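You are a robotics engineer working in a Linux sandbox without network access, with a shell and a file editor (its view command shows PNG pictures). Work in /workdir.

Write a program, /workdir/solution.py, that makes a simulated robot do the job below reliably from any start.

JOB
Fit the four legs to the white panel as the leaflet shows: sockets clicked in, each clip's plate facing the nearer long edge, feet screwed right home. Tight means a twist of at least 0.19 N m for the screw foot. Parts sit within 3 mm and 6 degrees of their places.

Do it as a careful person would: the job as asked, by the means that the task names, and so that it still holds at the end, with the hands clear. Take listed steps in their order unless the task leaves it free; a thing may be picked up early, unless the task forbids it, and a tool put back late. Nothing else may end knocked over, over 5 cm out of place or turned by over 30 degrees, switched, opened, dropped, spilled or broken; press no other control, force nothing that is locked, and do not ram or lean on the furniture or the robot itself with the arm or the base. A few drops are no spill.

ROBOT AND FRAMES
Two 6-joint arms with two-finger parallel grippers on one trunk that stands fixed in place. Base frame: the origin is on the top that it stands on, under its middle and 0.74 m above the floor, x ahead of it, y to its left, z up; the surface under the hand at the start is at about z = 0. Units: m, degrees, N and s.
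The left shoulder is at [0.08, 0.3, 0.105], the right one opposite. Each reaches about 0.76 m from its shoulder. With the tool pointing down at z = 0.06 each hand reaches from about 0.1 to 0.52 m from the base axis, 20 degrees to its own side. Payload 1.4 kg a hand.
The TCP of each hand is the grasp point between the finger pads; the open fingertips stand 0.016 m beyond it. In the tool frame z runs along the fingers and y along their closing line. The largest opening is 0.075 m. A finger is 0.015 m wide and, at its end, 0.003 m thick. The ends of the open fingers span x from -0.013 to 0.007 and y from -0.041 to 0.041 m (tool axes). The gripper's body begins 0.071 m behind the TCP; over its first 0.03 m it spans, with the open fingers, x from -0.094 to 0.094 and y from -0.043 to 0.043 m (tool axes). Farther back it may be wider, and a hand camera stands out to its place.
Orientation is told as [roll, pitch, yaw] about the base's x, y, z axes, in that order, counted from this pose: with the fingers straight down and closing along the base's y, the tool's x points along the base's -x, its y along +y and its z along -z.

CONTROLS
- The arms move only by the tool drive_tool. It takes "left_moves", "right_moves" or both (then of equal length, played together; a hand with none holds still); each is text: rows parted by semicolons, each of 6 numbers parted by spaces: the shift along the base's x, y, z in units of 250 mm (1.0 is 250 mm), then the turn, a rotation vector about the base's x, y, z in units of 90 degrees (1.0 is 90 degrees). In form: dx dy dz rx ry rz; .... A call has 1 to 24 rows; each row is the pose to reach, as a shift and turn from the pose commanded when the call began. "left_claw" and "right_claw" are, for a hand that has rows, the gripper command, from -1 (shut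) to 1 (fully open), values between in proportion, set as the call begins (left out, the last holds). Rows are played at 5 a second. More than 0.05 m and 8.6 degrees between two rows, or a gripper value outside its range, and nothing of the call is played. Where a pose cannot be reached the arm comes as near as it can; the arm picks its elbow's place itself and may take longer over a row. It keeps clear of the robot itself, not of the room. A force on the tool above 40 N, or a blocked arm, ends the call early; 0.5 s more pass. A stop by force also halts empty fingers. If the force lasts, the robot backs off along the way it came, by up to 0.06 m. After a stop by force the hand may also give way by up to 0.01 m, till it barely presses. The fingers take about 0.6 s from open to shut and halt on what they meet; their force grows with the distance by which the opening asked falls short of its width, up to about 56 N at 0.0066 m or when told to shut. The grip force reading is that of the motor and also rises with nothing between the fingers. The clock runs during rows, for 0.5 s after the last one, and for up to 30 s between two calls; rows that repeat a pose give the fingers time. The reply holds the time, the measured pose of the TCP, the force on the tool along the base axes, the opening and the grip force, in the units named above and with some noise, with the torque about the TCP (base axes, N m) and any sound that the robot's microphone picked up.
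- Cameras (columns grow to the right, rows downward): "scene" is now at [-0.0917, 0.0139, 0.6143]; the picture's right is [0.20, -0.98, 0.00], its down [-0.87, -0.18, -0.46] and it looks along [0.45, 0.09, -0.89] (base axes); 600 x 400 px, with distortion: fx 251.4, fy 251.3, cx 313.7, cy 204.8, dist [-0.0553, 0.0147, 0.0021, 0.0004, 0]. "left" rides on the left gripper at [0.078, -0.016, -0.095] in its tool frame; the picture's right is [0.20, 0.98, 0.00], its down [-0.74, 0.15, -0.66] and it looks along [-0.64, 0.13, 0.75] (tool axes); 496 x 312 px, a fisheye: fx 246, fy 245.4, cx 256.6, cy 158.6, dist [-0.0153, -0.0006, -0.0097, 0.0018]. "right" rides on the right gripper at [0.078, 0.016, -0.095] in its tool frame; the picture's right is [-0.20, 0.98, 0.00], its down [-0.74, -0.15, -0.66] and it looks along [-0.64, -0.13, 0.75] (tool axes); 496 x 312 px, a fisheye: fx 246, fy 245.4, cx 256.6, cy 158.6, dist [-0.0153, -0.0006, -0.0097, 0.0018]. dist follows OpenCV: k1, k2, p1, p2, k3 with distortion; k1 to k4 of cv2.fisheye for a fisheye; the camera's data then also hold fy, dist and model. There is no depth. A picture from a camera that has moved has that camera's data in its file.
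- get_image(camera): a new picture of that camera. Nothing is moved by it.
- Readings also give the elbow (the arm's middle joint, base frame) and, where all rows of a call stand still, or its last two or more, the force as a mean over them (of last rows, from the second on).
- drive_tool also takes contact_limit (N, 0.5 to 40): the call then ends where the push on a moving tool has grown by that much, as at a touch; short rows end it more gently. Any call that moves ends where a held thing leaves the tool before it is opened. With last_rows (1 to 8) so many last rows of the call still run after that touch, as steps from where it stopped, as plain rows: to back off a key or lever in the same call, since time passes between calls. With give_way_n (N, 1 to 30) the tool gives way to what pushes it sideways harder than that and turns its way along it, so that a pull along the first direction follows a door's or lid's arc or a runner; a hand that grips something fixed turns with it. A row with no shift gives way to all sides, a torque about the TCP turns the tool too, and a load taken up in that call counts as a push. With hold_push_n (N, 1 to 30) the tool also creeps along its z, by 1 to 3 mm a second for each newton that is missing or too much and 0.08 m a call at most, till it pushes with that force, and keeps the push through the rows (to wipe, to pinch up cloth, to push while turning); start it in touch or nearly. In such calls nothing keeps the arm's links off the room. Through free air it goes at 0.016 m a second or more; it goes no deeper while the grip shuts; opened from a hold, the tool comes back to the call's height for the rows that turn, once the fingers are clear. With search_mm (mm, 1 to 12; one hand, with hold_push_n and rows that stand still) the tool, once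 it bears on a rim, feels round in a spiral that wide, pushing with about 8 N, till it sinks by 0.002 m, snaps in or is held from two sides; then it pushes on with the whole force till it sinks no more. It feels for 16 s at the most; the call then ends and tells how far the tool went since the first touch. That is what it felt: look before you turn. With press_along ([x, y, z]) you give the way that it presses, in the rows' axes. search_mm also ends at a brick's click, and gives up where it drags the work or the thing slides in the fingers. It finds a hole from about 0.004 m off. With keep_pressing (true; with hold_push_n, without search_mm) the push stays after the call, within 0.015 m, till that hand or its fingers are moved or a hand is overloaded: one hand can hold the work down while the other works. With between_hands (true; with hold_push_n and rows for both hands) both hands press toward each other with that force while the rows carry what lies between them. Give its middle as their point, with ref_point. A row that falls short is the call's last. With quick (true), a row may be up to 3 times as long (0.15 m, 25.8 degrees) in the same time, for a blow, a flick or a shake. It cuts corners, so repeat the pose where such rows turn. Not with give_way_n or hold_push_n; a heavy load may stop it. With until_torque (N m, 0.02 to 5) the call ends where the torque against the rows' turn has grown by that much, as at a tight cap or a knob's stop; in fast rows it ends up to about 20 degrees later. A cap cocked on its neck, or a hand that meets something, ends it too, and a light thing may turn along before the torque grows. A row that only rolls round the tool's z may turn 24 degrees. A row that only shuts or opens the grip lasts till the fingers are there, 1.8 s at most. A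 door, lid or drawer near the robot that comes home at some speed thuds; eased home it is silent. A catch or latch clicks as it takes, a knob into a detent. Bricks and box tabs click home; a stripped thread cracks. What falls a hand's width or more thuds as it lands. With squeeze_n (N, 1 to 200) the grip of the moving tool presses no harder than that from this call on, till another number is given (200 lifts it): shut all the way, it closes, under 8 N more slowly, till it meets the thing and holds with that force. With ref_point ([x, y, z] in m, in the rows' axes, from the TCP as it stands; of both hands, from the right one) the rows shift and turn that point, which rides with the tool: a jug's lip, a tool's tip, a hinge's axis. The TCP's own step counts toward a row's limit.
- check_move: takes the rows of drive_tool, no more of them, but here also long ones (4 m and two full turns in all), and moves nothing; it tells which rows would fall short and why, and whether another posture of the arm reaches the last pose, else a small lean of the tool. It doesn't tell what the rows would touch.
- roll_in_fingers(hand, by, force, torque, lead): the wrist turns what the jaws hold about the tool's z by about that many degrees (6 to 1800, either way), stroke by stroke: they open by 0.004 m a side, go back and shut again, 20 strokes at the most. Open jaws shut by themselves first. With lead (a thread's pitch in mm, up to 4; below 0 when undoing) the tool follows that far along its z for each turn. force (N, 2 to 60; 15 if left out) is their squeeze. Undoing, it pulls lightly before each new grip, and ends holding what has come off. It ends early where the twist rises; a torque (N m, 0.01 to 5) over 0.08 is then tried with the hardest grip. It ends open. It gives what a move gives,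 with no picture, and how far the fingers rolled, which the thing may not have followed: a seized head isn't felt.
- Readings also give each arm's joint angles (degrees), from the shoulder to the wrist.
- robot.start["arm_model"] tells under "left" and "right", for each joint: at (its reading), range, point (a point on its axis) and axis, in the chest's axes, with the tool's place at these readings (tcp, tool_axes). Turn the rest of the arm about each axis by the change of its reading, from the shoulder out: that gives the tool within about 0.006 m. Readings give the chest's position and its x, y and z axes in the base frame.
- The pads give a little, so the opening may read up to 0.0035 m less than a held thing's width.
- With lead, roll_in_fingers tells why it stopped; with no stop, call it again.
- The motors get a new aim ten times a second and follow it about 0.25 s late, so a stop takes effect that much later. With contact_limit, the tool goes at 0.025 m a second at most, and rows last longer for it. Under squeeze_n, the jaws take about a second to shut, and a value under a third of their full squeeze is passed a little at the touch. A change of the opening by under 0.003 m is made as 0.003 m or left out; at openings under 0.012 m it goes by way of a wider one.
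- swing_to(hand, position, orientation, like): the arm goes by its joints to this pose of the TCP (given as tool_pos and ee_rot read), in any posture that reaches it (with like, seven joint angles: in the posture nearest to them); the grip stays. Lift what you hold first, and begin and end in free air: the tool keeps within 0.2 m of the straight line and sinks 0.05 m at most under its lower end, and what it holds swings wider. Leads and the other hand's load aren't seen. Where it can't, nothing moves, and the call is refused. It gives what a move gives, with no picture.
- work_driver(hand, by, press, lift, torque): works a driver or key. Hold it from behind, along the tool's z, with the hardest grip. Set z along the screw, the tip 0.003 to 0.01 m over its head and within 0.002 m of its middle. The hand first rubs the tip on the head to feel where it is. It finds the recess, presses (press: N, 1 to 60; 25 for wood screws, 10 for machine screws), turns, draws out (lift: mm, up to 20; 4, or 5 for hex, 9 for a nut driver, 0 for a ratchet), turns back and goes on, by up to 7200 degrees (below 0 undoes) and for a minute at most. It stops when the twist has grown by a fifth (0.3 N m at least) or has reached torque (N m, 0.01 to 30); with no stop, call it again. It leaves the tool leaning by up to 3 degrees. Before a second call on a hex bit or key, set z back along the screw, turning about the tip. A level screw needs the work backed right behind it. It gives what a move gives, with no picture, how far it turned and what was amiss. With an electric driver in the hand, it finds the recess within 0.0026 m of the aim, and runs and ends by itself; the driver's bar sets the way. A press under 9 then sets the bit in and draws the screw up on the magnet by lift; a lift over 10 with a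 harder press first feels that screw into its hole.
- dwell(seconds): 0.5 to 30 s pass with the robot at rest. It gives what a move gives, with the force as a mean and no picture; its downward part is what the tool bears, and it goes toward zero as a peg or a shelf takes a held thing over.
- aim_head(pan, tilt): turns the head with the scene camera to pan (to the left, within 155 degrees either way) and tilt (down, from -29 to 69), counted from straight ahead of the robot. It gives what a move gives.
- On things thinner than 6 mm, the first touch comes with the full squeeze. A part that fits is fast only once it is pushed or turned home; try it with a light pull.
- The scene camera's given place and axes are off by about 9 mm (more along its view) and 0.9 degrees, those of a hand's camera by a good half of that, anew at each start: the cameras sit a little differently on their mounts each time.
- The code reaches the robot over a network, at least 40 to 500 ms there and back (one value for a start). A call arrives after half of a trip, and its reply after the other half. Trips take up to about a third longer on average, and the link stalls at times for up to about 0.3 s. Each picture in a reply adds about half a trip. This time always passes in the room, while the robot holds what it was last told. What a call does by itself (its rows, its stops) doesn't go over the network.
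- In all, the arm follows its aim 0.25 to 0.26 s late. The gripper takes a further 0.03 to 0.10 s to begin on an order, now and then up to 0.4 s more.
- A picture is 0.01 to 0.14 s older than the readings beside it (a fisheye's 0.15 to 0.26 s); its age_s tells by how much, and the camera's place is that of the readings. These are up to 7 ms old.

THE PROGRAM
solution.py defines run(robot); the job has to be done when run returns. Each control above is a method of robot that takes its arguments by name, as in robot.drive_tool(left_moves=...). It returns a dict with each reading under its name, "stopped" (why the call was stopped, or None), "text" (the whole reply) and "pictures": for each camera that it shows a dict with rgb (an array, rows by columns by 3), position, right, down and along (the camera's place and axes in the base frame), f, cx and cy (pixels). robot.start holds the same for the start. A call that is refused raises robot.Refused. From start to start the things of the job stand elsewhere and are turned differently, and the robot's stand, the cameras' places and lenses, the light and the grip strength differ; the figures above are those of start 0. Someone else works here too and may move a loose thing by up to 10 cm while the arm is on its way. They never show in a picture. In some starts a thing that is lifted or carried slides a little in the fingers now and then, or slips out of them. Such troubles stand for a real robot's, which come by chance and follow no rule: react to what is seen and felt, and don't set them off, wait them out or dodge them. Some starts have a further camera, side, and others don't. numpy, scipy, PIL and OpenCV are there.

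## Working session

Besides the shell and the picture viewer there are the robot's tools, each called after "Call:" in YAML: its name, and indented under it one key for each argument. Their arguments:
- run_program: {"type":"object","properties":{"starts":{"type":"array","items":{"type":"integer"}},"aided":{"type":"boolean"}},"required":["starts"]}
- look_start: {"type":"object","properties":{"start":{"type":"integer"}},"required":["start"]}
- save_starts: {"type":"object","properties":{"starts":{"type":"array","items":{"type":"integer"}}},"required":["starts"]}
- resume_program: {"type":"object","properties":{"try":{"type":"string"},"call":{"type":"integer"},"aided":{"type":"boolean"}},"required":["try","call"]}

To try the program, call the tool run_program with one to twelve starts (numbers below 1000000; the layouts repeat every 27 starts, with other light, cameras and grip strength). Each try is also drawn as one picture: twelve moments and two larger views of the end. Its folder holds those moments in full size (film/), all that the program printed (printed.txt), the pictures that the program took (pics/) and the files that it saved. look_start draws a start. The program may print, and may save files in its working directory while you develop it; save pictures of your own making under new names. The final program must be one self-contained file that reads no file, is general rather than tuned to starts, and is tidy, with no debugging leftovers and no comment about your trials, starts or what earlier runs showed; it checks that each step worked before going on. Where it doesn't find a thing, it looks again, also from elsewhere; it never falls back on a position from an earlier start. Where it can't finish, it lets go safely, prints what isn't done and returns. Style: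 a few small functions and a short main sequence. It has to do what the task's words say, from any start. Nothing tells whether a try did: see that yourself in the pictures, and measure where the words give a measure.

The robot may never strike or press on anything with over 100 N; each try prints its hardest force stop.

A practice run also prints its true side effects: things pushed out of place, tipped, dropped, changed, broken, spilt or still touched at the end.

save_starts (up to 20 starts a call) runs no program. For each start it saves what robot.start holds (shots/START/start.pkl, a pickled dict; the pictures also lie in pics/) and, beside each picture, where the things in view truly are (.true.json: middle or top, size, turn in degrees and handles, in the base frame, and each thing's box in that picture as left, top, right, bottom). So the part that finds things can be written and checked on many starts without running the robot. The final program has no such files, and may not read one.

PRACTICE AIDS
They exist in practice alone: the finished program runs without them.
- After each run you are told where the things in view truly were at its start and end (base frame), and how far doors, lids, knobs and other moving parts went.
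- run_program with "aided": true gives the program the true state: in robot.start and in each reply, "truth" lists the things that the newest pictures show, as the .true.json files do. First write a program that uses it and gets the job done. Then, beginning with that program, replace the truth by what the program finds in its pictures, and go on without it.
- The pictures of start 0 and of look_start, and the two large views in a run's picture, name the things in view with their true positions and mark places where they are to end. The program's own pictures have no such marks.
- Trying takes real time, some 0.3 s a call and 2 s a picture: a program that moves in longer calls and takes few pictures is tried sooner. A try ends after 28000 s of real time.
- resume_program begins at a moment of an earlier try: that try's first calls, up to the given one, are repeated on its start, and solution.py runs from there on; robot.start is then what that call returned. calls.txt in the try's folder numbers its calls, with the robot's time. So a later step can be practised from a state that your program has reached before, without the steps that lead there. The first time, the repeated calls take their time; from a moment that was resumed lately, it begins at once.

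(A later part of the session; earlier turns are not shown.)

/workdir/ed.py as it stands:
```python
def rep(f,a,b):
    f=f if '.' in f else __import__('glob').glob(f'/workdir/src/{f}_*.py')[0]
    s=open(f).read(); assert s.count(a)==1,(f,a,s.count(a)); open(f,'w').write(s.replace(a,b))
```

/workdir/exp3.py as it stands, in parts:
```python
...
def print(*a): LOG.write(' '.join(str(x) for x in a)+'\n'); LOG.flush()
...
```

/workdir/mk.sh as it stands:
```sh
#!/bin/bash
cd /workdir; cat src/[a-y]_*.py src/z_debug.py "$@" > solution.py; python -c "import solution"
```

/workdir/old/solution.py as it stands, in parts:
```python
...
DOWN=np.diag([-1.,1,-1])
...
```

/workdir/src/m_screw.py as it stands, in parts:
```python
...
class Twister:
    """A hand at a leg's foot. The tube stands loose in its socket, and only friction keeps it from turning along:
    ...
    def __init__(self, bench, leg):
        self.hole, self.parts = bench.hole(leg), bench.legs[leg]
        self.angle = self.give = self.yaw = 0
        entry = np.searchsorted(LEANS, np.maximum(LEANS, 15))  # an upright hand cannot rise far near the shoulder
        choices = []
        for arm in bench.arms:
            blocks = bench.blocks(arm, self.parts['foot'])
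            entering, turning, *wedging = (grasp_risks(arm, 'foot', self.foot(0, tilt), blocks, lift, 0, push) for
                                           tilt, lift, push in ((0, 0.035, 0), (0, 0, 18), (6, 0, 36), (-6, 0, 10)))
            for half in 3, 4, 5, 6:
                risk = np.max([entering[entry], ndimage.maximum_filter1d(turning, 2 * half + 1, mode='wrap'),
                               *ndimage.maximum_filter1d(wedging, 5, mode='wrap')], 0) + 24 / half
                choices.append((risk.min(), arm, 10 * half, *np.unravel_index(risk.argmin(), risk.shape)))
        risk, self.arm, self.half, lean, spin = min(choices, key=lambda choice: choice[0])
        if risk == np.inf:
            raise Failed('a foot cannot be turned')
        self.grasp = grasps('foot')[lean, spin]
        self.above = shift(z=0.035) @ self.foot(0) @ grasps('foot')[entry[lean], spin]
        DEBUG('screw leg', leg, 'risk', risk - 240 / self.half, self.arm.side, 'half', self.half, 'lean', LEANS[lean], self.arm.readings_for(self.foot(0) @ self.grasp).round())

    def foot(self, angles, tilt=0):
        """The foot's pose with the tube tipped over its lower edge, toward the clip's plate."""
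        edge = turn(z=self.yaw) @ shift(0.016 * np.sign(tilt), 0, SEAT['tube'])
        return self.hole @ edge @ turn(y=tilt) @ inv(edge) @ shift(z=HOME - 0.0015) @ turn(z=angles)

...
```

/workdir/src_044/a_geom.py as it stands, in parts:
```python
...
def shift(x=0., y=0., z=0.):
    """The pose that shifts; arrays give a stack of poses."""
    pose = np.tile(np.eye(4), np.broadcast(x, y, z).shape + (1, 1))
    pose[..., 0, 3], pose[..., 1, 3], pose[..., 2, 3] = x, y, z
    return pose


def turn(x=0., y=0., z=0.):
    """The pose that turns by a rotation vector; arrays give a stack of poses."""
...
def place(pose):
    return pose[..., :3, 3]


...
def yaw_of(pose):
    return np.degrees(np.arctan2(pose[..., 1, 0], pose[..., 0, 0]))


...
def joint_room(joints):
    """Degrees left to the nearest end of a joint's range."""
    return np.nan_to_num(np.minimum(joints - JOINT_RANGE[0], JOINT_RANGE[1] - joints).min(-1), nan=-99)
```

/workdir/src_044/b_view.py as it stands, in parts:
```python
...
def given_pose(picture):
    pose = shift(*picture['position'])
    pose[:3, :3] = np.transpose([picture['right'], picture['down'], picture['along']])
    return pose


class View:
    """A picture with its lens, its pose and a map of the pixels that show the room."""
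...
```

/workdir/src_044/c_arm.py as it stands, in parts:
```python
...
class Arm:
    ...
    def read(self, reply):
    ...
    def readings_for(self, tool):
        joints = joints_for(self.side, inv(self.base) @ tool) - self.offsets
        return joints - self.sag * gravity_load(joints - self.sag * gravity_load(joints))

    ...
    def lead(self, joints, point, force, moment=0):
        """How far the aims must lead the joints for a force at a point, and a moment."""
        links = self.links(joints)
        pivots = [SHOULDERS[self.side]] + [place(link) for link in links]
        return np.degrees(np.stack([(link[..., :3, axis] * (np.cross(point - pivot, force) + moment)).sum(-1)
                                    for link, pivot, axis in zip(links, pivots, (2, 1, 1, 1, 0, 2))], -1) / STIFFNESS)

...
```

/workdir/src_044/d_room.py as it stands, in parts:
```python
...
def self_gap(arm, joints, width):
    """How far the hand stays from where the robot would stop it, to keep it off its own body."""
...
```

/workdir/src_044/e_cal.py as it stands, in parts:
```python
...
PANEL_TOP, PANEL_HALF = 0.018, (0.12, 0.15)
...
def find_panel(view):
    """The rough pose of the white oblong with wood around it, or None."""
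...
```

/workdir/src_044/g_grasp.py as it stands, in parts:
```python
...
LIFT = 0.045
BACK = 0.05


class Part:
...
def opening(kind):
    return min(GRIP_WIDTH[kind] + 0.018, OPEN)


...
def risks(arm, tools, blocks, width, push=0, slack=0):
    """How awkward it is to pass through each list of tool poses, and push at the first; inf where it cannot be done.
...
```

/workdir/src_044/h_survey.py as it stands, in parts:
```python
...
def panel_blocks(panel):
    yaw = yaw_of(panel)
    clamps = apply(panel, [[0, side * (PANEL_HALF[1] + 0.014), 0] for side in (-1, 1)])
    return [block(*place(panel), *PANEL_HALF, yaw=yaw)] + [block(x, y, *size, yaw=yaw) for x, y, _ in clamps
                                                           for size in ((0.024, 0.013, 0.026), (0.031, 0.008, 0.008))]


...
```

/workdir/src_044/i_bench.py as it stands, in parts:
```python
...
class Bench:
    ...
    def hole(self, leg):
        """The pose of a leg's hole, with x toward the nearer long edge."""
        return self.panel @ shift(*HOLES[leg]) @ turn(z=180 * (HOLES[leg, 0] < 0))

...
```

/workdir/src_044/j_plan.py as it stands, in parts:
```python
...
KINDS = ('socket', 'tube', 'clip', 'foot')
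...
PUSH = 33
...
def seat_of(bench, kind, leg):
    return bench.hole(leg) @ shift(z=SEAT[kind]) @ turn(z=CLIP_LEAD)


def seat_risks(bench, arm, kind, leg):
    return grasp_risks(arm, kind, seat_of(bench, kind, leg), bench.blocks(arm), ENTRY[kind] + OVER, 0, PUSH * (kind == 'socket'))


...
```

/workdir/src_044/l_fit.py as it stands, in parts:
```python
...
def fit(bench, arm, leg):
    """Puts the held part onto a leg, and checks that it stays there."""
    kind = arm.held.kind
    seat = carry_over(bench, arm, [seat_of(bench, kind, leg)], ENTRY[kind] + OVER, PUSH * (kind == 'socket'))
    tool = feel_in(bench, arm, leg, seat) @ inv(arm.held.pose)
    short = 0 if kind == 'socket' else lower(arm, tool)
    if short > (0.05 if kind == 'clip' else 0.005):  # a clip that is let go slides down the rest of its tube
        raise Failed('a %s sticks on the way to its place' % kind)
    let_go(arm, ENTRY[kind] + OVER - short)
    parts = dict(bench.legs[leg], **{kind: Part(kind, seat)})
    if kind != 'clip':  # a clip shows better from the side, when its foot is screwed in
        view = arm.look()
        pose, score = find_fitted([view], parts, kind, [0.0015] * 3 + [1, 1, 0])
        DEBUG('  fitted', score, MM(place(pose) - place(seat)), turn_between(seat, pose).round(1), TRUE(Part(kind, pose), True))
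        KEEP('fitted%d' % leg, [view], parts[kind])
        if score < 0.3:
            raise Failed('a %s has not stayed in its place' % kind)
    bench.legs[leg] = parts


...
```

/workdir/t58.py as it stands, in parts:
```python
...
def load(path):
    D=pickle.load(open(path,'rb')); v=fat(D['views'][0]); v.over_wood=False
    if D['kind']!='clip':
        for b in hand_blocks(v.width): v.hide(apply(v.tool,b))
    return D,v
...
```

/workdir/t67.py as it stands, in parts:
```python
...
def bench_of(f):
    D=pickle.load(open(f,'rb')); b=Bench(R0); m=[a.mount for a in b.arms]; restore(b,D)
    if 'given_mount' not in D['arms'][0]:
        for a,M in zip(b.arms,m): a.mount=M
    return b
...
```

```bash
cd /workdir; cat t60.py | head -30; python - <<'EOF'
import json,glob
print(glob.glob('shots/0/pics/*'))
d=json.load(open(glob.glob('shots/0/pics/*scene*.true.json')[0]))
print(str(d)[:1500])
EOF
cat src/h_survey.py; cat src/f_parts.py
```

```text
from off import *
S.DEBUG=lambda *a,**k:None
def sview(d):
    v=fat(d)
    for b in hand_blocks(v.width): v.hide(apply(v.tool,b))
    return v
if __name__=='__main__':
    ims=[]
    D=pickle.load(open('runs/038_start235/shot_258_lost.pkl','rb')); v=sview(D['views'][0])
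    P,s=find_part([v],'socket',centre_of('socket',D['pose'])); print(s)
    im,f=crop(v,centre_of('socket',P),85,2); im=gam(im,0.7); px=v.project(apply(P,outline_in(v,'socket',P)[0]))
    for q,ok in zip(f(px),v.shows(px)): cv2.circle(im,tuple(np.int32(q.round())),1*int(ok),(255,0,0),-1)
    ims.append(im)
    D=pickle.load(open('runs/038_start296/survey_700.pkl','rb')); V=[sview(d) for d in D['views']]
    print([(t['name'],t['centre'],t['tilt']) for t in D['truth'] if 'tube' in t['name']])
    c=np.array([0.092,0.501,0.048])
    for v in best_views(V,c): ims.append(gam(crop(v,c,85,2)[0],0.7)); print(find_part([v],'tube',c,0.012)[1])
    print(find_part(best_views(V,c),'tube',c,0.012)[1])
    wood, black, grey, white = sum(colours(view, 0.035) for view in V)
    share=cv2.GaussianBlur(black / (black + 2 * wood + white + 0.5), (0, 0), 2)
    i=np.unravel_index(norm(MAP-c[:2]).argmin(),share.shape); print(share[i[0]-4:i[0]+5:2,i[1]-4:i[1]+5:2].round(2))
    ims.append(np.uint8(share*255)); 
    print(peaks(share,0.3,TABLE))
    tools.save('a',tools.grid(ims,3),1.2)
['shots/0/pics/000_scene.png', 'shots/0/pics/000_left.json', 'shots/0/pics/000_left.png', 'shots/0/pics/000_scene.json', 'shots/0/pics/000_scene.true.json', 'shots/0/pics/000_right.true.json', 'shots/0/pics/000_right.png', 'shots/0/pics/000_left.true.json', 'shots/0/pics/000_right.json']
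{'time_s': 0.0, 'things': [{'name': 'leg tube', 'centre': [0.125, 0.189, 0.048], 'size': [0.032, 0.032, 0.095], 'yaw': -131.0, 'tilt': 0, 'foot_top_z': [0.0, 0.095], 'box': [248, 205, 268, 232]}, {'name': 'plinth clip', 'centre': [0.259, -0.095, 0.035], 'size': [0.044, 0.048, 0.018], 'yaw': -90.0, 'tilt': 0, 'foot_top_z': [0.026, 0.044], 'box': [369, 186, 388, 207]}, {'name': 'leg tube', 'centre': [0.393, 0.677, 0.048], 'size': [0.032, 0.032, 0.095], 'yaw': 156.0, 'tilt': 0, 'foot_top_z': [0.0, 0.095], 'box': [122, 97, 146, 127]}, {'name': 'plinth clip', 'centre': [0.262, -0.171, 0.035], 'size': [0.044, 0.048, 0.018], 'yaw': -80.0, 'tilt': 0, 'foot_top_z': [0.026, 0.044], 'box': [399, 191, 420, 211]}, {'name': 'leg tube', 'centre': [0.189, 0.696, 0.048], 'size': [0.032, 0.032, 0.095], 'yaw': 146.0, 'tilt': 0, 'foot_top_z': [0.0, 0.095], 'box': [74, 148, 110, 177]}, {'name': 'plinth clip', 'centre': [0.259, -0.245, 0.035], 'size': [0.044, 0.048, 0.018], 'yaw': -90.0, 'tilt': 0, 'foot_top_z': [0.026, 0.044], 'box': [427, 197, 447, 218]}, {'name': 'leg tube', 'centre': [0.482, 0.544, 0.048], 'size': [0.032, 0.032, 0.095], 'yaw': 68.0, 'tilt': 0, 'foot_top_z': [0.0, 0.095]}, {'name': 'plinth clip', 'centre': [0.287, -0.333, 0.038], 'size': [0.044, 0.048, 0.018], 'yaw': 174.0, 'tilt': 9, 'foot_top_z': [0.026, 0.051], 'box': [459, 193, 482, 213]}, {'name': 'leg socket', 'centre': [0.293, 0.329, 0.02], 'size': [0.054, 0.054, 0.04], 'yaw': -53.0, 'tilt': 29, 'foot_top_z': [-0.016, 0.
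# ---------------------------------------------------------------- surveying the table

TABLE = (MAP[..., 0] > -0.08) & (MAP[..., 0] < 0.56) & (MAP[..., 1] > -0.56) & (MAP[..., 1] < 0.86)


def colours(view, z):
    """Maps of the cells at height z that the view shows as wood, as black, as grey and as white."""
    rgb, seen = from_above(view, z)
    blue, red = (rgb[..., BLUE] + 4) / (rgb[..., RED] + 4), rgb[..., RED]
    blue = blue / np.percentile(blue[seen & TABLE], 25)
    red = red / np.median(red[seen & TABLE & (blue < 1.15)])
    black = red < 0.42 + 0.6 * np.clip(blue - 1, 0, 0.3)
    wood = ~black & (blue < 1.25)
    grey = ~black & (blue > 1.55) & (red < 1.1)
    return np.float32([wood, black, grey, ~wood & ~black & ~grey]) * seen


def oblong(half, middle=(0, 0), yaw=0):
    """How far the cells of a filter lie outside an oblong."""
    cells = np.c_[lattice(*[np.arange(-65, 66) * CELL] * 2), np.zeros(131 ** 2)]
    return (abs(apply(turn(z=-yaw), cells)[:, :2] - middle) - half).max(1).reshape(131, 131)


def find_leaflet(views, panel):
    """The leaning leaflet as obstacles, found by its lower edge."""
    wood, *others = sum(colours(view, 0) for view in views)
    paper = (sum(others) - wood) / (sum(others) + wood + 1)
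    paper[gaps(map_points(0.01), panel_blocks(panel)).reshape(paper.shape) < 0] = 0
    fits = []
    for yaw in range(-30, 31, 2):
        beyond = oblong((0.02, 0.21), (0.02, 0), yaw)
        inside, around = beyond < 0, (beyond > 0) & (oblong((0.03, 0.25), (0, 0), yaw) < 0)
        score = cv2.filter2D(paper, -1, inside / inside.sum() - around / around.sum(), borderType=cv2.BORDER_CONSTANT)
        score[MAP[..., 0] < panel[0, 3] + PANEL_HALF[0]] = 0
        fits.append((score.max(), yaw, *MAP.reshape(-1, 2)[score.argmax()]))
    score, yaw, x, y = max(fits)
    DEBUG('leaflet', score, yaw, place(shift(x, y) @ turn(z=yaw) @ shift(0.0965)))
    if score < 0.5:
        raise Failed('the leaflet is not to be seen')
    return [block(*place(shift(x, y) @ turn(z=yaw) @ shift(0.15 + z / 2))[:2], z + 0.055, 0.155, 0.215, yaw=yaw)
            for z in np.arange(0, 0.25, 0.055)]


def panel_blocks(panel):
    yaw = yaw_of(panel)
    clamps = apply(panel, [[0, side * (PANEL_HALF[1] + 0.014), 0] for side in (-1, 1)])
    return [block(*place(panel), *PANEL_HALF, yaw=yaw)] + [block(x, y, *size, yaw=yaw) for x, y, _ in clamps
                                                           for size in ((0.024, 0.013, 0.026), (0.031, 0.008, 0.008))]


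def peaks(share, least, open_cells):
    """The places where a map has its highest values."""
    share = share * open_cells
    tops = (share == ndimage.maximum_filter(share, 13)) & (share > least)
    return MAP[tops][np.argsort(-share[tops])]


def best_views(views, point):
    """The three views that show most of a point's surroundings from nearest."""
    def worth(view):
        return view.shows(view.project(circle(0.025) + point)).mean() ** 2 / norm(place(view.pose) - point)

    return sorted(views, key=worth)[-3:]


def likely_parts(views, fixed):
    """Parts fitted to the black and the grey patches that lie clear of the fixed things, each with its score."""
    open_cells = TABLE & (gaps(map_points(0.01), fixed + STANDS).reshape(TABLE.shape) > 0.008)
    wood, black, grey, white = sum(colours(view, 0.035) for view in views)
    sites = [(kind, [*spot, z]) for kind, z in (('tube', 0.048), ('tube', 0.02), ('socket', 0.028), ('foot', 0.02)) for spot in
             peaks(cv2.GaussianBlur(black / (black + 2 * wood + white + 0.5), (0, 0), 2), 0.4, open_cells)]
    for z in 0.01, 0.01 + RACK_TOP:
        wood, black, grey, white = sum(colours(view, z + 0.003) for view in views)
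        sites += [('clip', [*spot, z]) for spot in
                  peaks(cv2.GaussianBlur(grey / (grey + black + wood + white + 0.5), (0, 0), 4), 0.1, open_cells)]
    fits = [(kind, *find_part(best_views(views, middle), kind, middle, 0.02 if kind == 'clip' else 0.012)) for kind, middle in sites]
    return [(Part(kind, pose), score) for kind, pose, score in fits if score > 0.4]


def loose_parts(views, fixed, wanted):
    """Shares the wanted kinds out among the things that the views show, since some kinds look much alike."""
    things = {}
    for part, score in sorted(likely_parts(views, fixed), key=lambda fit: -fit[1]):
        thing = next((other for other in things if gaps(part.middle * [1, 1, 0] + [0, 0, 0.015], other.blocks()) < 0.01), part)
        things.setdefault(thing, {}).setdefault(part.kind, (part, score))
    fits = [[thing.get(kind, (None, 0)) for kind in wanted] for thing in things.values()]
    scores = np.reshape([score for row in fits for _, score in row], (len(fits), len(wanted)))
    for r, c in zip(*linear_sum_assignment(-scores)):  # DEBUG
        if fits[r][c][0]: DEBUG('site', wanted[c], fits[r][c][1], {k: round(float(v[1]), 2) for k, v in list(things.values())[r].items()}, TRUE(fits[r][c][0]))  # DEBUG
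    return [fits[row][column][0] for row, column in zip(*linear_sum_assignment(-scores)) if scores[row, column]]


# ---------------------------------------------------------------- the parts and their outlines

# A part's frame has its origin in the middle of its lower end and z along its axis; a clip's plate faces +x.
PROFILES = {'socket': [[(0.007, 0), (0.007, 0.012)], [(0.0268, 0.0125), (0.0268, 0.016)], [(0.0196, 0.016), (0.0196, 0.04)]],
            'tube': [[(0.0158, 0), (0.0158, 0.095)]],
            'clip': [[(0.0205, 0), (0.0205, 0.018)]],
            'foot': [[(0.0105, 0), (0.0105, 0.024)], [(0.0256, 0.024), (0.0256, 0.0355), (0.023, 0.038)]]}  # convex pieces: (radius, z)
HEIGHT = {'panel': 0, 'socket': 0.04, 'tube': 0.095, 'clip': 0.018, 'foot': 0.038}
TIPPED = {'socket': 33, 'tube': 90, 'foot': 58}  # how far a part leans once it has tipped over
MOUTH = {'socket': 0.017, 'tube': 0.0122}
CLIP = np.vstack([circle(0.0166, 0, 15, 0, 161), circle(0.0205, 0, 14, 150, 12),  # half of its cross section
                  [[0.0205, 0.006, 0], [0.026, 0.006, 0], [0.026, 0.022, 0], [0.03, 0.022, 0]]])


def sides(corners, spacing=0.004):
    """Points along a line of corners, and its direction at each."""
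    steps = np.diff(corners, axis=0)
    counts = np.maximum(1, np.round(norm(steps) / spacing)).astype(int)
    side = np.repeat(np.arange(len(steps)), counts)
    parts = (np.cumsum(counts)[side] - np.arange(len(side)) - 0.5) / counts[side]
    return np.array([corners[side] + parts[:, None] * steps[side], (steps / norm(steps)[:, None])[side]])


def silhouette(kind, eye):
    """The outline of a round part as seen from a point in its frame."""
    sight = ([0, 0, HEIGHT[kind] / 2] - eye) / norm([0, 0, HEIGHT[kind] / 2] - eye)
    across = np.linalg.svd([sight])[2][1:].T

    def flat(points):
        return np.float32((points - eye) @ across / ((points - eye) @ sight)[:, None])

    pieces = [np.vstack([circle(radius, z, 40) for radius, z in piece]) for piece in PROFILES[kind]]
    hulls = [piece[cv2.convexHull(flat(piece), returnPoints=False).ravel()] for piece in pieces]
    outline = []
    for hull in hulls:
        points, along = sides(np.vstack([hull, hull[:1]]))
        outwards = np.cross(along, points - eye)
        outwards *= np.sign(((points - hull.mean(0)) * outwards).sum(1))[:, None] / norm(outwards)[:, None]
        others = [flat(other) for other in hulls if other is not hull]
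        bare = [all(cv2.pointPolygonTest(other, spot, False) < 0 for other in others) for spot in flat(points).tolist()]
        outline.append(np.array([points, outwards, along])[:, bare])
    return np.concatenate(outline, 1)


def clip_outline(eye, top_only):
    """The edges of a clip that show from a point in its frame."""
    section, top = np.vstack([CLIP, CLIP[::-1] * [1, -1, 1]]), [0, 0, HEIGHT['clip']]
    points, along = sides(section + top)
    if top_only:
        return points, np.cross(along, [0, 0, 1]), along
    uprights = [corner + [[0, 0, 0], top] for side in (-1, 1) for corner in CLIP[[14, 15, -2, -1]] * [1, side, 1]]
    points, along = np.concatenate([sides(line, 0.003) for line in [section + top, section + [0, 0, 0.0005]] + uprights], 1)
    solid = cv2.erode(cv2.fillPoly(np.zeros((400, 400), np.uint8), [np.int32(section[:, :2] / 0.0002 + 200)], 1), None)
    rays = points + np.linspace(0, 1, 25)[:, None, None] * (eye - points) * (top[2] - points[:, 2:]) / (eye[2] - points[:, 2:])
    hidden = sample(solid, rays / 0.0002 + 200).any(0)
    return np.array([points, np.cross(along, points - eye), along])[:, ~hidden]


def outline(kind, eye, over_wood):
    """Points where a part shows an edge, the ways to its brighter side, and the ways along it."""
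    top = HEIGHT[kind]
    if kind == 'panel':
        return panel_outline(np.eye(4), shift(*eye))
    if kind == 'clip':
        return clip_outline(eye, over_wood)
    edges = silhouette(kind, eye)
    if kind == 'foot' or eye[2] < top + 0.03:
        return edges
    rim = circle(1, 0, 24)
    mouth = np.array([MOUTH[kind] * rim + [0, 0, top], rim, np.cross(rim, [0, 0, 1])])
    if kind == 'tube':  # its top is a bright ring
        ring = np.array([0.0153 * rim + [0, 0, top], -rim, np.cross(rim, [0, 0, 1])])
        edges = np.concatenate([edges[:, edges[0, :, 2] < top - 0.002], ring[:, rim @ eye > 0.03]], 1)
    return np.concatenate([edges, mouth], 1)


def outline_in(view, kind, pose):
    points, outwards, along = outline(kind, place(inv(pose) @ view.pose), kind not in view.mingled)
    return points, outwards @ pose[:3, :3].T, along @ pose[:3, :3].T


def channel_of(view, kind):
    """Wood is less blue than the panel or a clip, and redder than the rest; against other things any change will do."""
    return None if kind in view.mingled else BLUE if kind in ('panel', 'clip') else RED


def contrast(views, kind, pose, slides, blur=2.5):
    """How well the views show the part's outline at the pose, for each of some slides of it."""
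    total, count = 0, 0
    for view in views:
        points, outwards, _ = outline_in(view, kind, pose)
        points = apply(pose, points)
        pixels = view.project(points)
        normals = view.project(points + 1e-4 * outwards) - pixels
        normals *= blur / (norm(normals)[:, None] + 1e-12)
        pixels = view.project(points + slides[:, None])
        rise, level = view.rise(pixels - normals, pixels + normals, channel_of(view, kind))
        seen = view.shows(pixels + normals) & view.shows(pixels - normals)
        total = total + (np.clip(rise / (level + 10) / (0.35 if kind == 'clip' else 0.6), -1, 1) * seen).sum(1)
        count = count + 0.7 * seen.sum(1) + 0.3 * len(points)
    return total / count


def refine(views, kind, pose, freedom, reaches=(6, 3, 2)):
    """Fits the part's outline to the edges in the views; freedom holds the expected shifts and turns."""
    middle = shift(z=HEIGHT[kind] / 2)
    free = np.nonzero(freedom)[0]

    def moved(x):
        change = np.zeros(6)
        change[free] = x[:len(free)] * np.array(freedom)[free]
        return shift(*change[:3]) @ pose @ middle @ turn(*change[3:]) @ inv(middle)

    def residuals(x):
        now, slips = moved(x), np.r_[x[len(free):], 0, 0].reshape(-1, 2) * 0.7
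        return np.concatenate([((view.project(apply(now, points)) + slip - found) * normals).sum(1)
                               for slip, (view, points, found, normals) in zip(slips, marks)]) / (0.35 * reach)

    x = np.zeros(len(free) + 2 * len(views) - 2)  # all views but the last may be a little off
    for reach in reaches:
        marks, now, count = [], moved(x), 0
        for view in views:
            points, outwards, along = outline_in(view, kind, now)
            found, normals, rise = view.edges(apply(now, points), outwards, along, reach + (view is not views[-1]),
                                              channel_of(view, kind))
            marks.append((view, points[rise > 4], found[rise > 4], normals[rise > 4]))
            count += 0.7 * view.shows(found).sum() + 0.3 * len(points)
        x = solve(residuals, x, 3)
    return moved(x), (1 / (1 + residuals(x) ** 2)).sum() / count


def best(fits):
    return max(fits, key=lambda fit: fit[1])


def find_part(views, kind, near, reach=0.02):
    """The pose of a part that lies near a point, and how much of its outline the views bear out."""
    steps = np.arange(-reach, reach + 1e-6, 0.0025 if kind == 'clip' else 0.004)
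    slides = lattice(steps, steps, [0] if kind == 'clip' else [-0.008, 0, 0.008])
    if kind == 'clip':
        turns = turn(z=np.arange(0, 360, 12))
    else:
        turns = turn(*np.vstack([np.zeros(3), circle(TIPPED[kind], count=TIPPED[kind] // 4)]).T)
        if kind == 'tube':  # its height tells whether it stands or lies
            turns = turns[:1] if near[2] > 0.035 else turns[1:]
    guesses = []
    for turned in turns:
        pose = shift(*near) @ turned @ shift(z=-HEIGHT[kind] / 2)
        scores = contrast(views, kind, pose, slides)
        guesses.append((scores.max(), shift(*slides[scores.argmax()]) @ pose))
    guesses.sort(key=lambda guess: -guess[0])
    upright = {'socket': [8, 8, 0], 'tube': [1, 1, 0], 'clip': [3, 3, 8], 'foot': [3, 3, 0]}[kind]
    return best(refine(views, kind, pose, [0.005] * 3 + (upright if pose[2, 2] > 0.99 else [8, 8, 0]), (5, 4, 3, 2))
                for _, pose in guesses[:3])
```

```bash
cd /workdir; cat > t74.py <<'EOF'
from t67 import *
import json
def panels():
    out={}
    for n in range(27):
        for f in glob.glob(f'shots/{n}/pics/*.true.json'):
            for t in json.load(open(f))['things']:
                if 'panel' in t['name']: out[n]=t
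    return out
def one(a):
    n,t,f=a
    b=bench_of(f); yaw=(t['yaw']+45)%90-45
    b.panel=shift(t['centre'][0],t['centre'][1],PANEL_TOP)@turn(z=yaw); b.fixed=panel_blocks(b.panel); b.loose=[]
    b.legs=[{k:Part(k,seat_of(b,k,leg)) for k in KINDS} for leg in range(4)]
    out=[]
    for leg in range(4):
        log=[]; S.DEBUG=lambda *a,**k: log.append(a)
        try:
            h=Twister(b,leg); arm=h.arm
            feet=h.foot(np.array([22,0,-22]),6); q=arm.readings_for(feet@h.grasp)
            F,M=[[12,0,-38],[0,.24,0]]@h.hole[:3,:3].T
            q=q+arm.lead(q,place(feet@shift(z=.031)),F,M)
            out.append('%s%d r%.1f room %.0f gap %.0f'%(arm.side[0],h.half,log[0][3],joint_room(q).min(),1000*self_gap(arm,q,0.051).min()))
        except Failed as e: out.append('FAIL')
    return '%2d %s %5.1f | '%(n,place(b.panel)[:2].round(3),yaw)+' | '.join(out)
if __name__=='__main__':
    P=panels(); fs=[sorted(glob.glob(d+'/state_*.pkl'))[0] for d in sorted(glob.glob('runs/044_start*'))]
    for l in Pool(2).map(one,[(n,t,fs[n%12]) for n,t in P.items()]): print(l)
EOF
time python t74.py
```

```text
real	0m0.556s
user	0m0.629s
sys	0m0.094s
```

```bash
cd /workdir; python - <<'EOF'
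import json,glob
d=json.load(open('shots/0/pics/000_scene.true.json'))
print(sorted(set(t['name'] for t in d['things'])))
print([t for t in d['things'] if t['name'] not in ('leg tube','plinth clip','leg socket','screw foot')])
EOF
```

```text
['leaflet', 'leg socket', 'leg tube', 'plinth clip', 'screw foot']
[{'name': 'leaflet', 'centre': [0.641, 0.038, 0.133], 'size': [0.42, 0.193, 0.265], 'yaw': -105.0, 'tilt': 0, 'foot_top_z': [0.0, 0.265], 'box': [281, -5, 448, 141]}]
```

```bash
cd /workdir; python - <<'EOF'
import re
s=open('t74.py').read()
a=s.index('def panels'); b=s.index('def one')
s=s[:a]+'''def panels():
    out={}
    for n in range(27):
        p=pickle.load(open(f'shots/{n}/start.pkl','rb'))['pictures']['scene']
        r=find_panel(View(p,given_pose(p)))
        if r is None: print('none',n)
        else: out[n]=dict(centre=place(r),yaw=yaw_of(r))
    return out
'''+s[b:]
open('t74.py','w').write(s)
EOF
time python t74.py
```

```text
 0 [0.344 0.156]   0.0 | l60 r1.7 room 25 gap 164 | l60 r1.0 room 29 gap 161 | l60 r1.0 room 7 gap 49 | l60 r1.0 room -3 gap -14
 1 [0.264 0.18 ]   0.0 | l60 r1.0 room 27 gap 167 | l60 r0.8 room 34 gap 138 | l60 r0.9 room 10 gap 43 | l60 r2.7 room -6 gap -31
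 2 [0.332 0.096]   0.0 | l60 r1.6 room 21 gap 177 | l60 r0.9 room 33 gap 172 | l60 r0.9 room 11 gap 68 | l60 r0.7 room 4 gap 10
 3 [0.328 0.252]   0.0 | l60 r1.0 room 28 gap 166 | l60 r0.9 room 30 gap 171 | l60 r0.9 room 4 gap 8 | l60 r1.0 room -3 gap -18
 4 [0.28  0.212]   0.0 | l60 r0.8 room 31 gap 177 | l60 r0.7 room 37 gap 155 | l60 r0.8 room 11 gap 31 | l60 r1.3 room -0 gap -6
 5 [0.284 0.084]   0.0 | r60 r1.2 room 25 gap 179 | l60 r0.8 room 32 gap 158 | r60 r0.9 room 13 gap 47 | l60 r0.9 room 1 gap -7
 6 [0.356 0.136]   0.0 | l60 r1.9 room 25 gap 174 | l60 r0.9 room 30 gap 175 | l60 r1.0 room 9 gap 68 | l60 r0.8 room 0 gap -7
 7 [0.34  0.236]   0.0 | l60 r1.2 room 26 gap 170 | l60 r1.0 room 30 gap 165 | l60 r0.9 room 5 gap 17 | l60 r0.9 room -2 gap -13
 8 [0.336 0.152]   0.0 | l60 r1.3 room 25 gap 177 | l60 r0.9 room 31 gap 178 | l60 r0.9 room 9 gap 57 | l60 r0.7 room -0 gap -6
 9 [0.332 0.148]   0.0 | l60 r1.4 room 24 gap 177 | l60 r0.8 room 31 gap 176 | l60 r0.9 room 10 gap 56 | l60 r0.9 room -1 gap -12
10 [0.292 0.1  ]   0.0 | l60 r1.3 room 22 gap 178 | l60 r0.7 room 34 gap 165 | l60 r0.9 room 12 gap 46 | l60 r0.8 room 2 gap -8
11 [0.336 0.144]   0.0 | l60 r1.8 room 22 gap 167 | l60 r0.9 room 29 gap 160 | l60 r1.0 room 7 gap 55 | l60 r1.1 room -3 gap -13
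12 [0.336 0.244]   0.0 | l60 r1.2 room 26 gap 168 | l60 r1.0 room 29 gap 159 | l60 r0.9 room 3 gap 10 | l60 r1.0 room -3 gap -14
13 [0.336 0.26 ]   0.0 | l60 r0.9 room 29 gap 174 | l60 r0.8 room 32 gap 168 | l60 r0.8 room 4 gap 8 | l60 r0.8 room -0 gap -4
14 [0.336 0.144]   0.0 | l60 r1.4 room 25 gap 183 | l60 r0.8 room 32 gap 183 | l60 r0.9 room 10 gap 76 | l60 r0.8 room 1 gap -2
15 [0.26  0.204]   0.0 | l60 r1.0 room 28 gap 156 | l60 r0.8 room 33 gap 131 | l60 r0.9 room 9 gap 26 | FAIL
16 [0.34  0.156]   0.0 | l60 r1.2 room 27 gap 186 | l60 r0.8 room 32 gap 187 | l60 r0.9 room 11 gap 62 | l60 r0.7 room 2 gap 2
17 [0.324 0.104]   0.0 | r60 r1.5 room 22 gap 180 | l60 r0.9 room 31 gap 162 | r60 r0.9 room 12 gap 65 | l60 r0.8 room 1 gap 3
18 [0.332 0.204]   0.0 | l60 r1.1 room 26 gap 174 | l60 r0.8 room 31 gap 174 | l60 r0.8 room 7 gap 42 | l60 r1.0 room -1 gap 5
19 [0.308 0.236]   0.0 | l60 r1.0 room 29 gap 158 | l60 r0.9 room 31 gap 161 | l60 r0.8 room 4 gap 7 | l60 r1.3 room -4 gap -19
20 [0.336 0.148]   0.0 | l60 r1.4 room 24 gap 177 | l60 r0.9 room 31 gap 179 | l60 r0.9 room 9 gap 59 | l60 r0.8 room -0 gap -5
21 [0.288 0.224]   0.0 | l60 r0.9 room 31 gap 156 | l60 r0.8 room 33 gap 153 | l60 r0.9 room 6 gap 24 | l60 r1.9 room -5 gap -26
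22 [0.328 0.248]   0.0 | l60 r0.9 room 31 gap 178 | l60 r0.7 room 33 gap 181 | l60 r0.7 room 7 gap 25 | l60 r0.8 room 0 gap -11
23 [0.328 0.148]   0.0 | l60 r1.6 room 23 gap 165 | l60 r0.9 room 30 gap 155 | l60 r1.0 room 8 gap 52 | l60 r1.1 room -4 gap -20
24 [0.316 0.084]   0.0 | r60 r1.5 room 23 gap 170 | l60 r0.9 room 29 gap 153 | r60 r0.9 room 10 gap 67 | l60 r1.0 room -0 gap -3
25 [0.34 0.14]   0.0 | l60 r1.6 room 24 gap 175 | l60 r0.8 room 32 gap 169 | l60 r0.9 room 10 gap 63 | l60 r0.9 room 0 gap 2
26 [0.352 0.156]   0.0 | l60 r1.3 room 25 gap 184 | l60 r0.9 room 32 gap 178 | l60 r0.8 room 10 gap 60 | l60 r0.7 room 2 gap 6
real	0m15.:00s
user	0m28.636s
sys	0m0.192s
```

```bash
cd /workdir; cat ed.py; grep -n "push" src/g_grasp.py src/j_plan.py src/k_carry.py src/l_fit.py | cut -c1-200
```

```text
def rep(f,a,b):
    f=f if '.' in f else __import__('glob').glob(f'/workdir/src/{f}_*.py')[0]
    s=open(f).read(); assert s.count(a)==1,(f,a,s.count(a)); open(f,'w').write(s.replace(a,b))
src/g_grasp.py:55:def risks(arm, tools, blocks, width, push=0, slack=0):
src/g_grasp.py:56:    """How awkward it is to pass through each list of tool poses, and push at the first; inf where it cannot be done.
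src/g_grasp.py:63:        pressing = joints[0] + arm.lead(joints[0], place(tools[0][able]), [0, 0, -push])
src/g_grasp.py:73:def grasp_risks(arm, kind, pose, blocks, lift=LIFT, back=BACK, push=0):
src/g_grasp.py:80:    risk[:, aside <= 20] = risks(arm, way, blocks, opening(kind), push)
src/k_carry.py:100:def carry_over(bench, arm, targets, height, push=0):
src/k_carry.py:105:    risk = risks(arm, [tools, shift(z=height) @ tools], bench.blocks(arm), opening(kind), push, slack=2)
src/k_carry.py:116:    arm.push(0)
src/l_fit.py:40:        pushed = arm.push(force)
src/l_fit.py:41:        DEBUG('    push', force, MM(held_end(arm) - mouth), arm.force)
src/l_fit.py:42:        if arm.clicks > clicks or not pushed or force > 10 and held_end(arm)[2] > mouth[2] - 0.002:
src/l_fit.py:44:    arm.push(force / 2)
src/l_fit.py:45:    arm.push(3)
src/l_fit.py:77:            arm.push(0)
src/l_fit.py:91:        arm.push(0)
```

```bash
cd /workdir; python - <<'EOF'
from ed import rep
rep('g','def risks(arm, tools, blocks, width, push=0, slack=0):','def risks(arm, tools, blocks, width, force=NO_FORCE, slack=0):')
rep('g','place(tools[0][able]), [0, 0, -push])','place(tools[0][able]), force)')
rep('g','lift=LIFT, back=BACK, push=0):','lift=LIFT, back=BACK, force=NO_FORCE):')
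rep('g','opening(kind), push)','opening(kind), force)')
rep('g','BACK = 0.05\n','BACK = 0.05\nNO_FORCE, DOWN = np.array([[0, 0, 0], [0, 0, -1]])\n')
rep('j',"0, PUSH * (kind == 'socket'))","0, PUSH * DOWN * (kind == 'socket'))")
rep('k','height, push=0):','height, force=NO_FORCE):')
rep('k','opening(kind), push, slack=2)','opening(kind), force, slack=2)')
rep('l',"OVER, PUSH * (kind == 'socket'))","OVER, PUSH * DOWN * (kind == 'socket'))")
rep('m','''blocks, lift, 0, push) for
                                           tilt, lift, push in ((0, 0.035, 0), (0, 0, 18), (6, 0, 36), (-6, 0, 10)))''','''blocks, lift, 0, force)
                                           for tilt, lift, force in stages)''')
rep('m','''        choices = []
''','''        choices, aside = [], self.hole[:3, 0]
        stages = (0, 0.035, NO_FORCE), (0, 0, 18 * DOWN), (6, 0, 36 * DOWN + 11 * aside), (-6, 0, 10 * DOWN)
''')
s=open('t74.py').read()
s=s.replace("'%s%d r%.1f room %.0f gap %.0f'%(arm.side[0],h.half,log[0][3],","'%s%d r%.1f L%d room %.0f gap %.0f'%(arm.side[0],h.half,log[0][3],log[0][8],").replace("[[12,0,-38],[0,.24,0]]","[[10.5,0,-36],[0,.21,0]]").replace("join(out)","join(out[2:])")
open('t74.py','w').write(s)
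EOF
./mk.sh; python t74.py
```

```text
 0 [0.344 0.156]   0.0 | l60 r2.0 L10 room 6 gap 67 | FAIL
 1 [0.264 0.18 ]   0.0 | l60 r1.4 L5 room 9 gap 65 | FAIL
 2 [0.332 0.096]   0.0 | l60 r1.7 L10 room 9 gap 71 | l60 r1.7 L0 room 6 gap 37
 3 [0.328 0.252]   0.0 | l60 r2.1 L5 room 6 gap 35 | l60 r3.0 L0 room 2 gap 18
 4 [0.28  0.212]   0.0 | l60 r1.3 L0 room 10 gap 75 | l60 r4.7 L-5 room 3 gap 5
 5 [0.284 0.084]   0.0 | r60 r1.4 L5 room 10 gap 54 | l60 r2.0 L0 room 5 gap 21
 6 [0.356 0.136]   0.0 | l60 r1.9 L10 room 7 gap 85 | l60 r2.4 L0 room 4 gap 35
 7 [0.34  0.236]   0.0 | l60 r2.0 L5 room 5 gap 46 | l60 r3.3 L0 room 2 gap 21
 8 [0.336 0.152]   0.0 | l60 r1.6 L5 room 8 gap 87 | l60 r2.4 L0 room 4 gap 25
 9 [0.332 0.148]   0.0 | l60 r1.7 L10 room 9 gap 75 | l60 r2.5 L0 room 4 gap 22
10 [0.292 0.1  ]   0.0 | l60 r1.4 L5 room 9 gap 52 | l60 r1.7 L0 room 6 gap 20
11 [0.336 0.144]   0.0 | r60 r1.9 L15 room 10 gap 59 | FAIL
12 [0.336 0.244]   0.0 | l60 r2.3 L5 room 5 gap 37 | FAIL
13 [0.336 0.26 ]   0.0 | l60 r1.9 L5 room 6 gap 37 | l60 r2.4 L0 room 4 gap 26
14 [0.336 0.144]   0.0 | l60 r1.6 L5 room 9 gap 94 | l60 r2.1 L0 room 6 gap 26
15 [0.26  0.204]   0.0 | l60 r1.6 L5 room 9 gap 45 | FAIL
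16 [0.34  0.156]   0.0 | l60 r1.5 L5 room 9 gap 99 | l60 r1.9 L0 room 6 gap 27
17 [0.324 0.104]   0.0 | r60 r1.6 L10 room 10 gap 69 | l60 r2.1 L0 room 5 gap 28
18 [0.332 0.204]   0.0 | l60 r1.7 L5 room 8 gap 59 | l60 r3.0 L0 room 3 gap 18
19 [0.308 0.236]   0.0 | l60 r1.9 L5 room 6 gap 35 | FAIL
20 [0.336 0.148]   0.0 | l60 r1.7 L5 room 7 gap 92 | l60 r2.3 L0 room 5 gap 26
21 [0.288 0.224]   0.0 | l60 r1.6 L5 room 8 gap 40 | FAIL
22 [0.328 0.248]   0.0 | l60 r1.5 L0 room 7 gap 58 | l60 r2.1 L0 room 5 gap 23
23 [0.328 0.148]   0.0 | r60 r1.9 L10 room 7 gap 67 | FAIL
24 [0.316 0.084]   0.0 | r60 r1.7 L10 room 8 gap 71 | l60 r2.8 L0 room 3 gap 28
25 [0.34 0.14]   0.0 | l60 r1.7 L10 room 9 gap 81 | l60 r2.3 L0 room 4 gap 28
26 [0.352 0.156]   0.0 | l60 r1.6 L5 room 8 gap 95 | l60 r2.0 L0 room 6 gap 31
```

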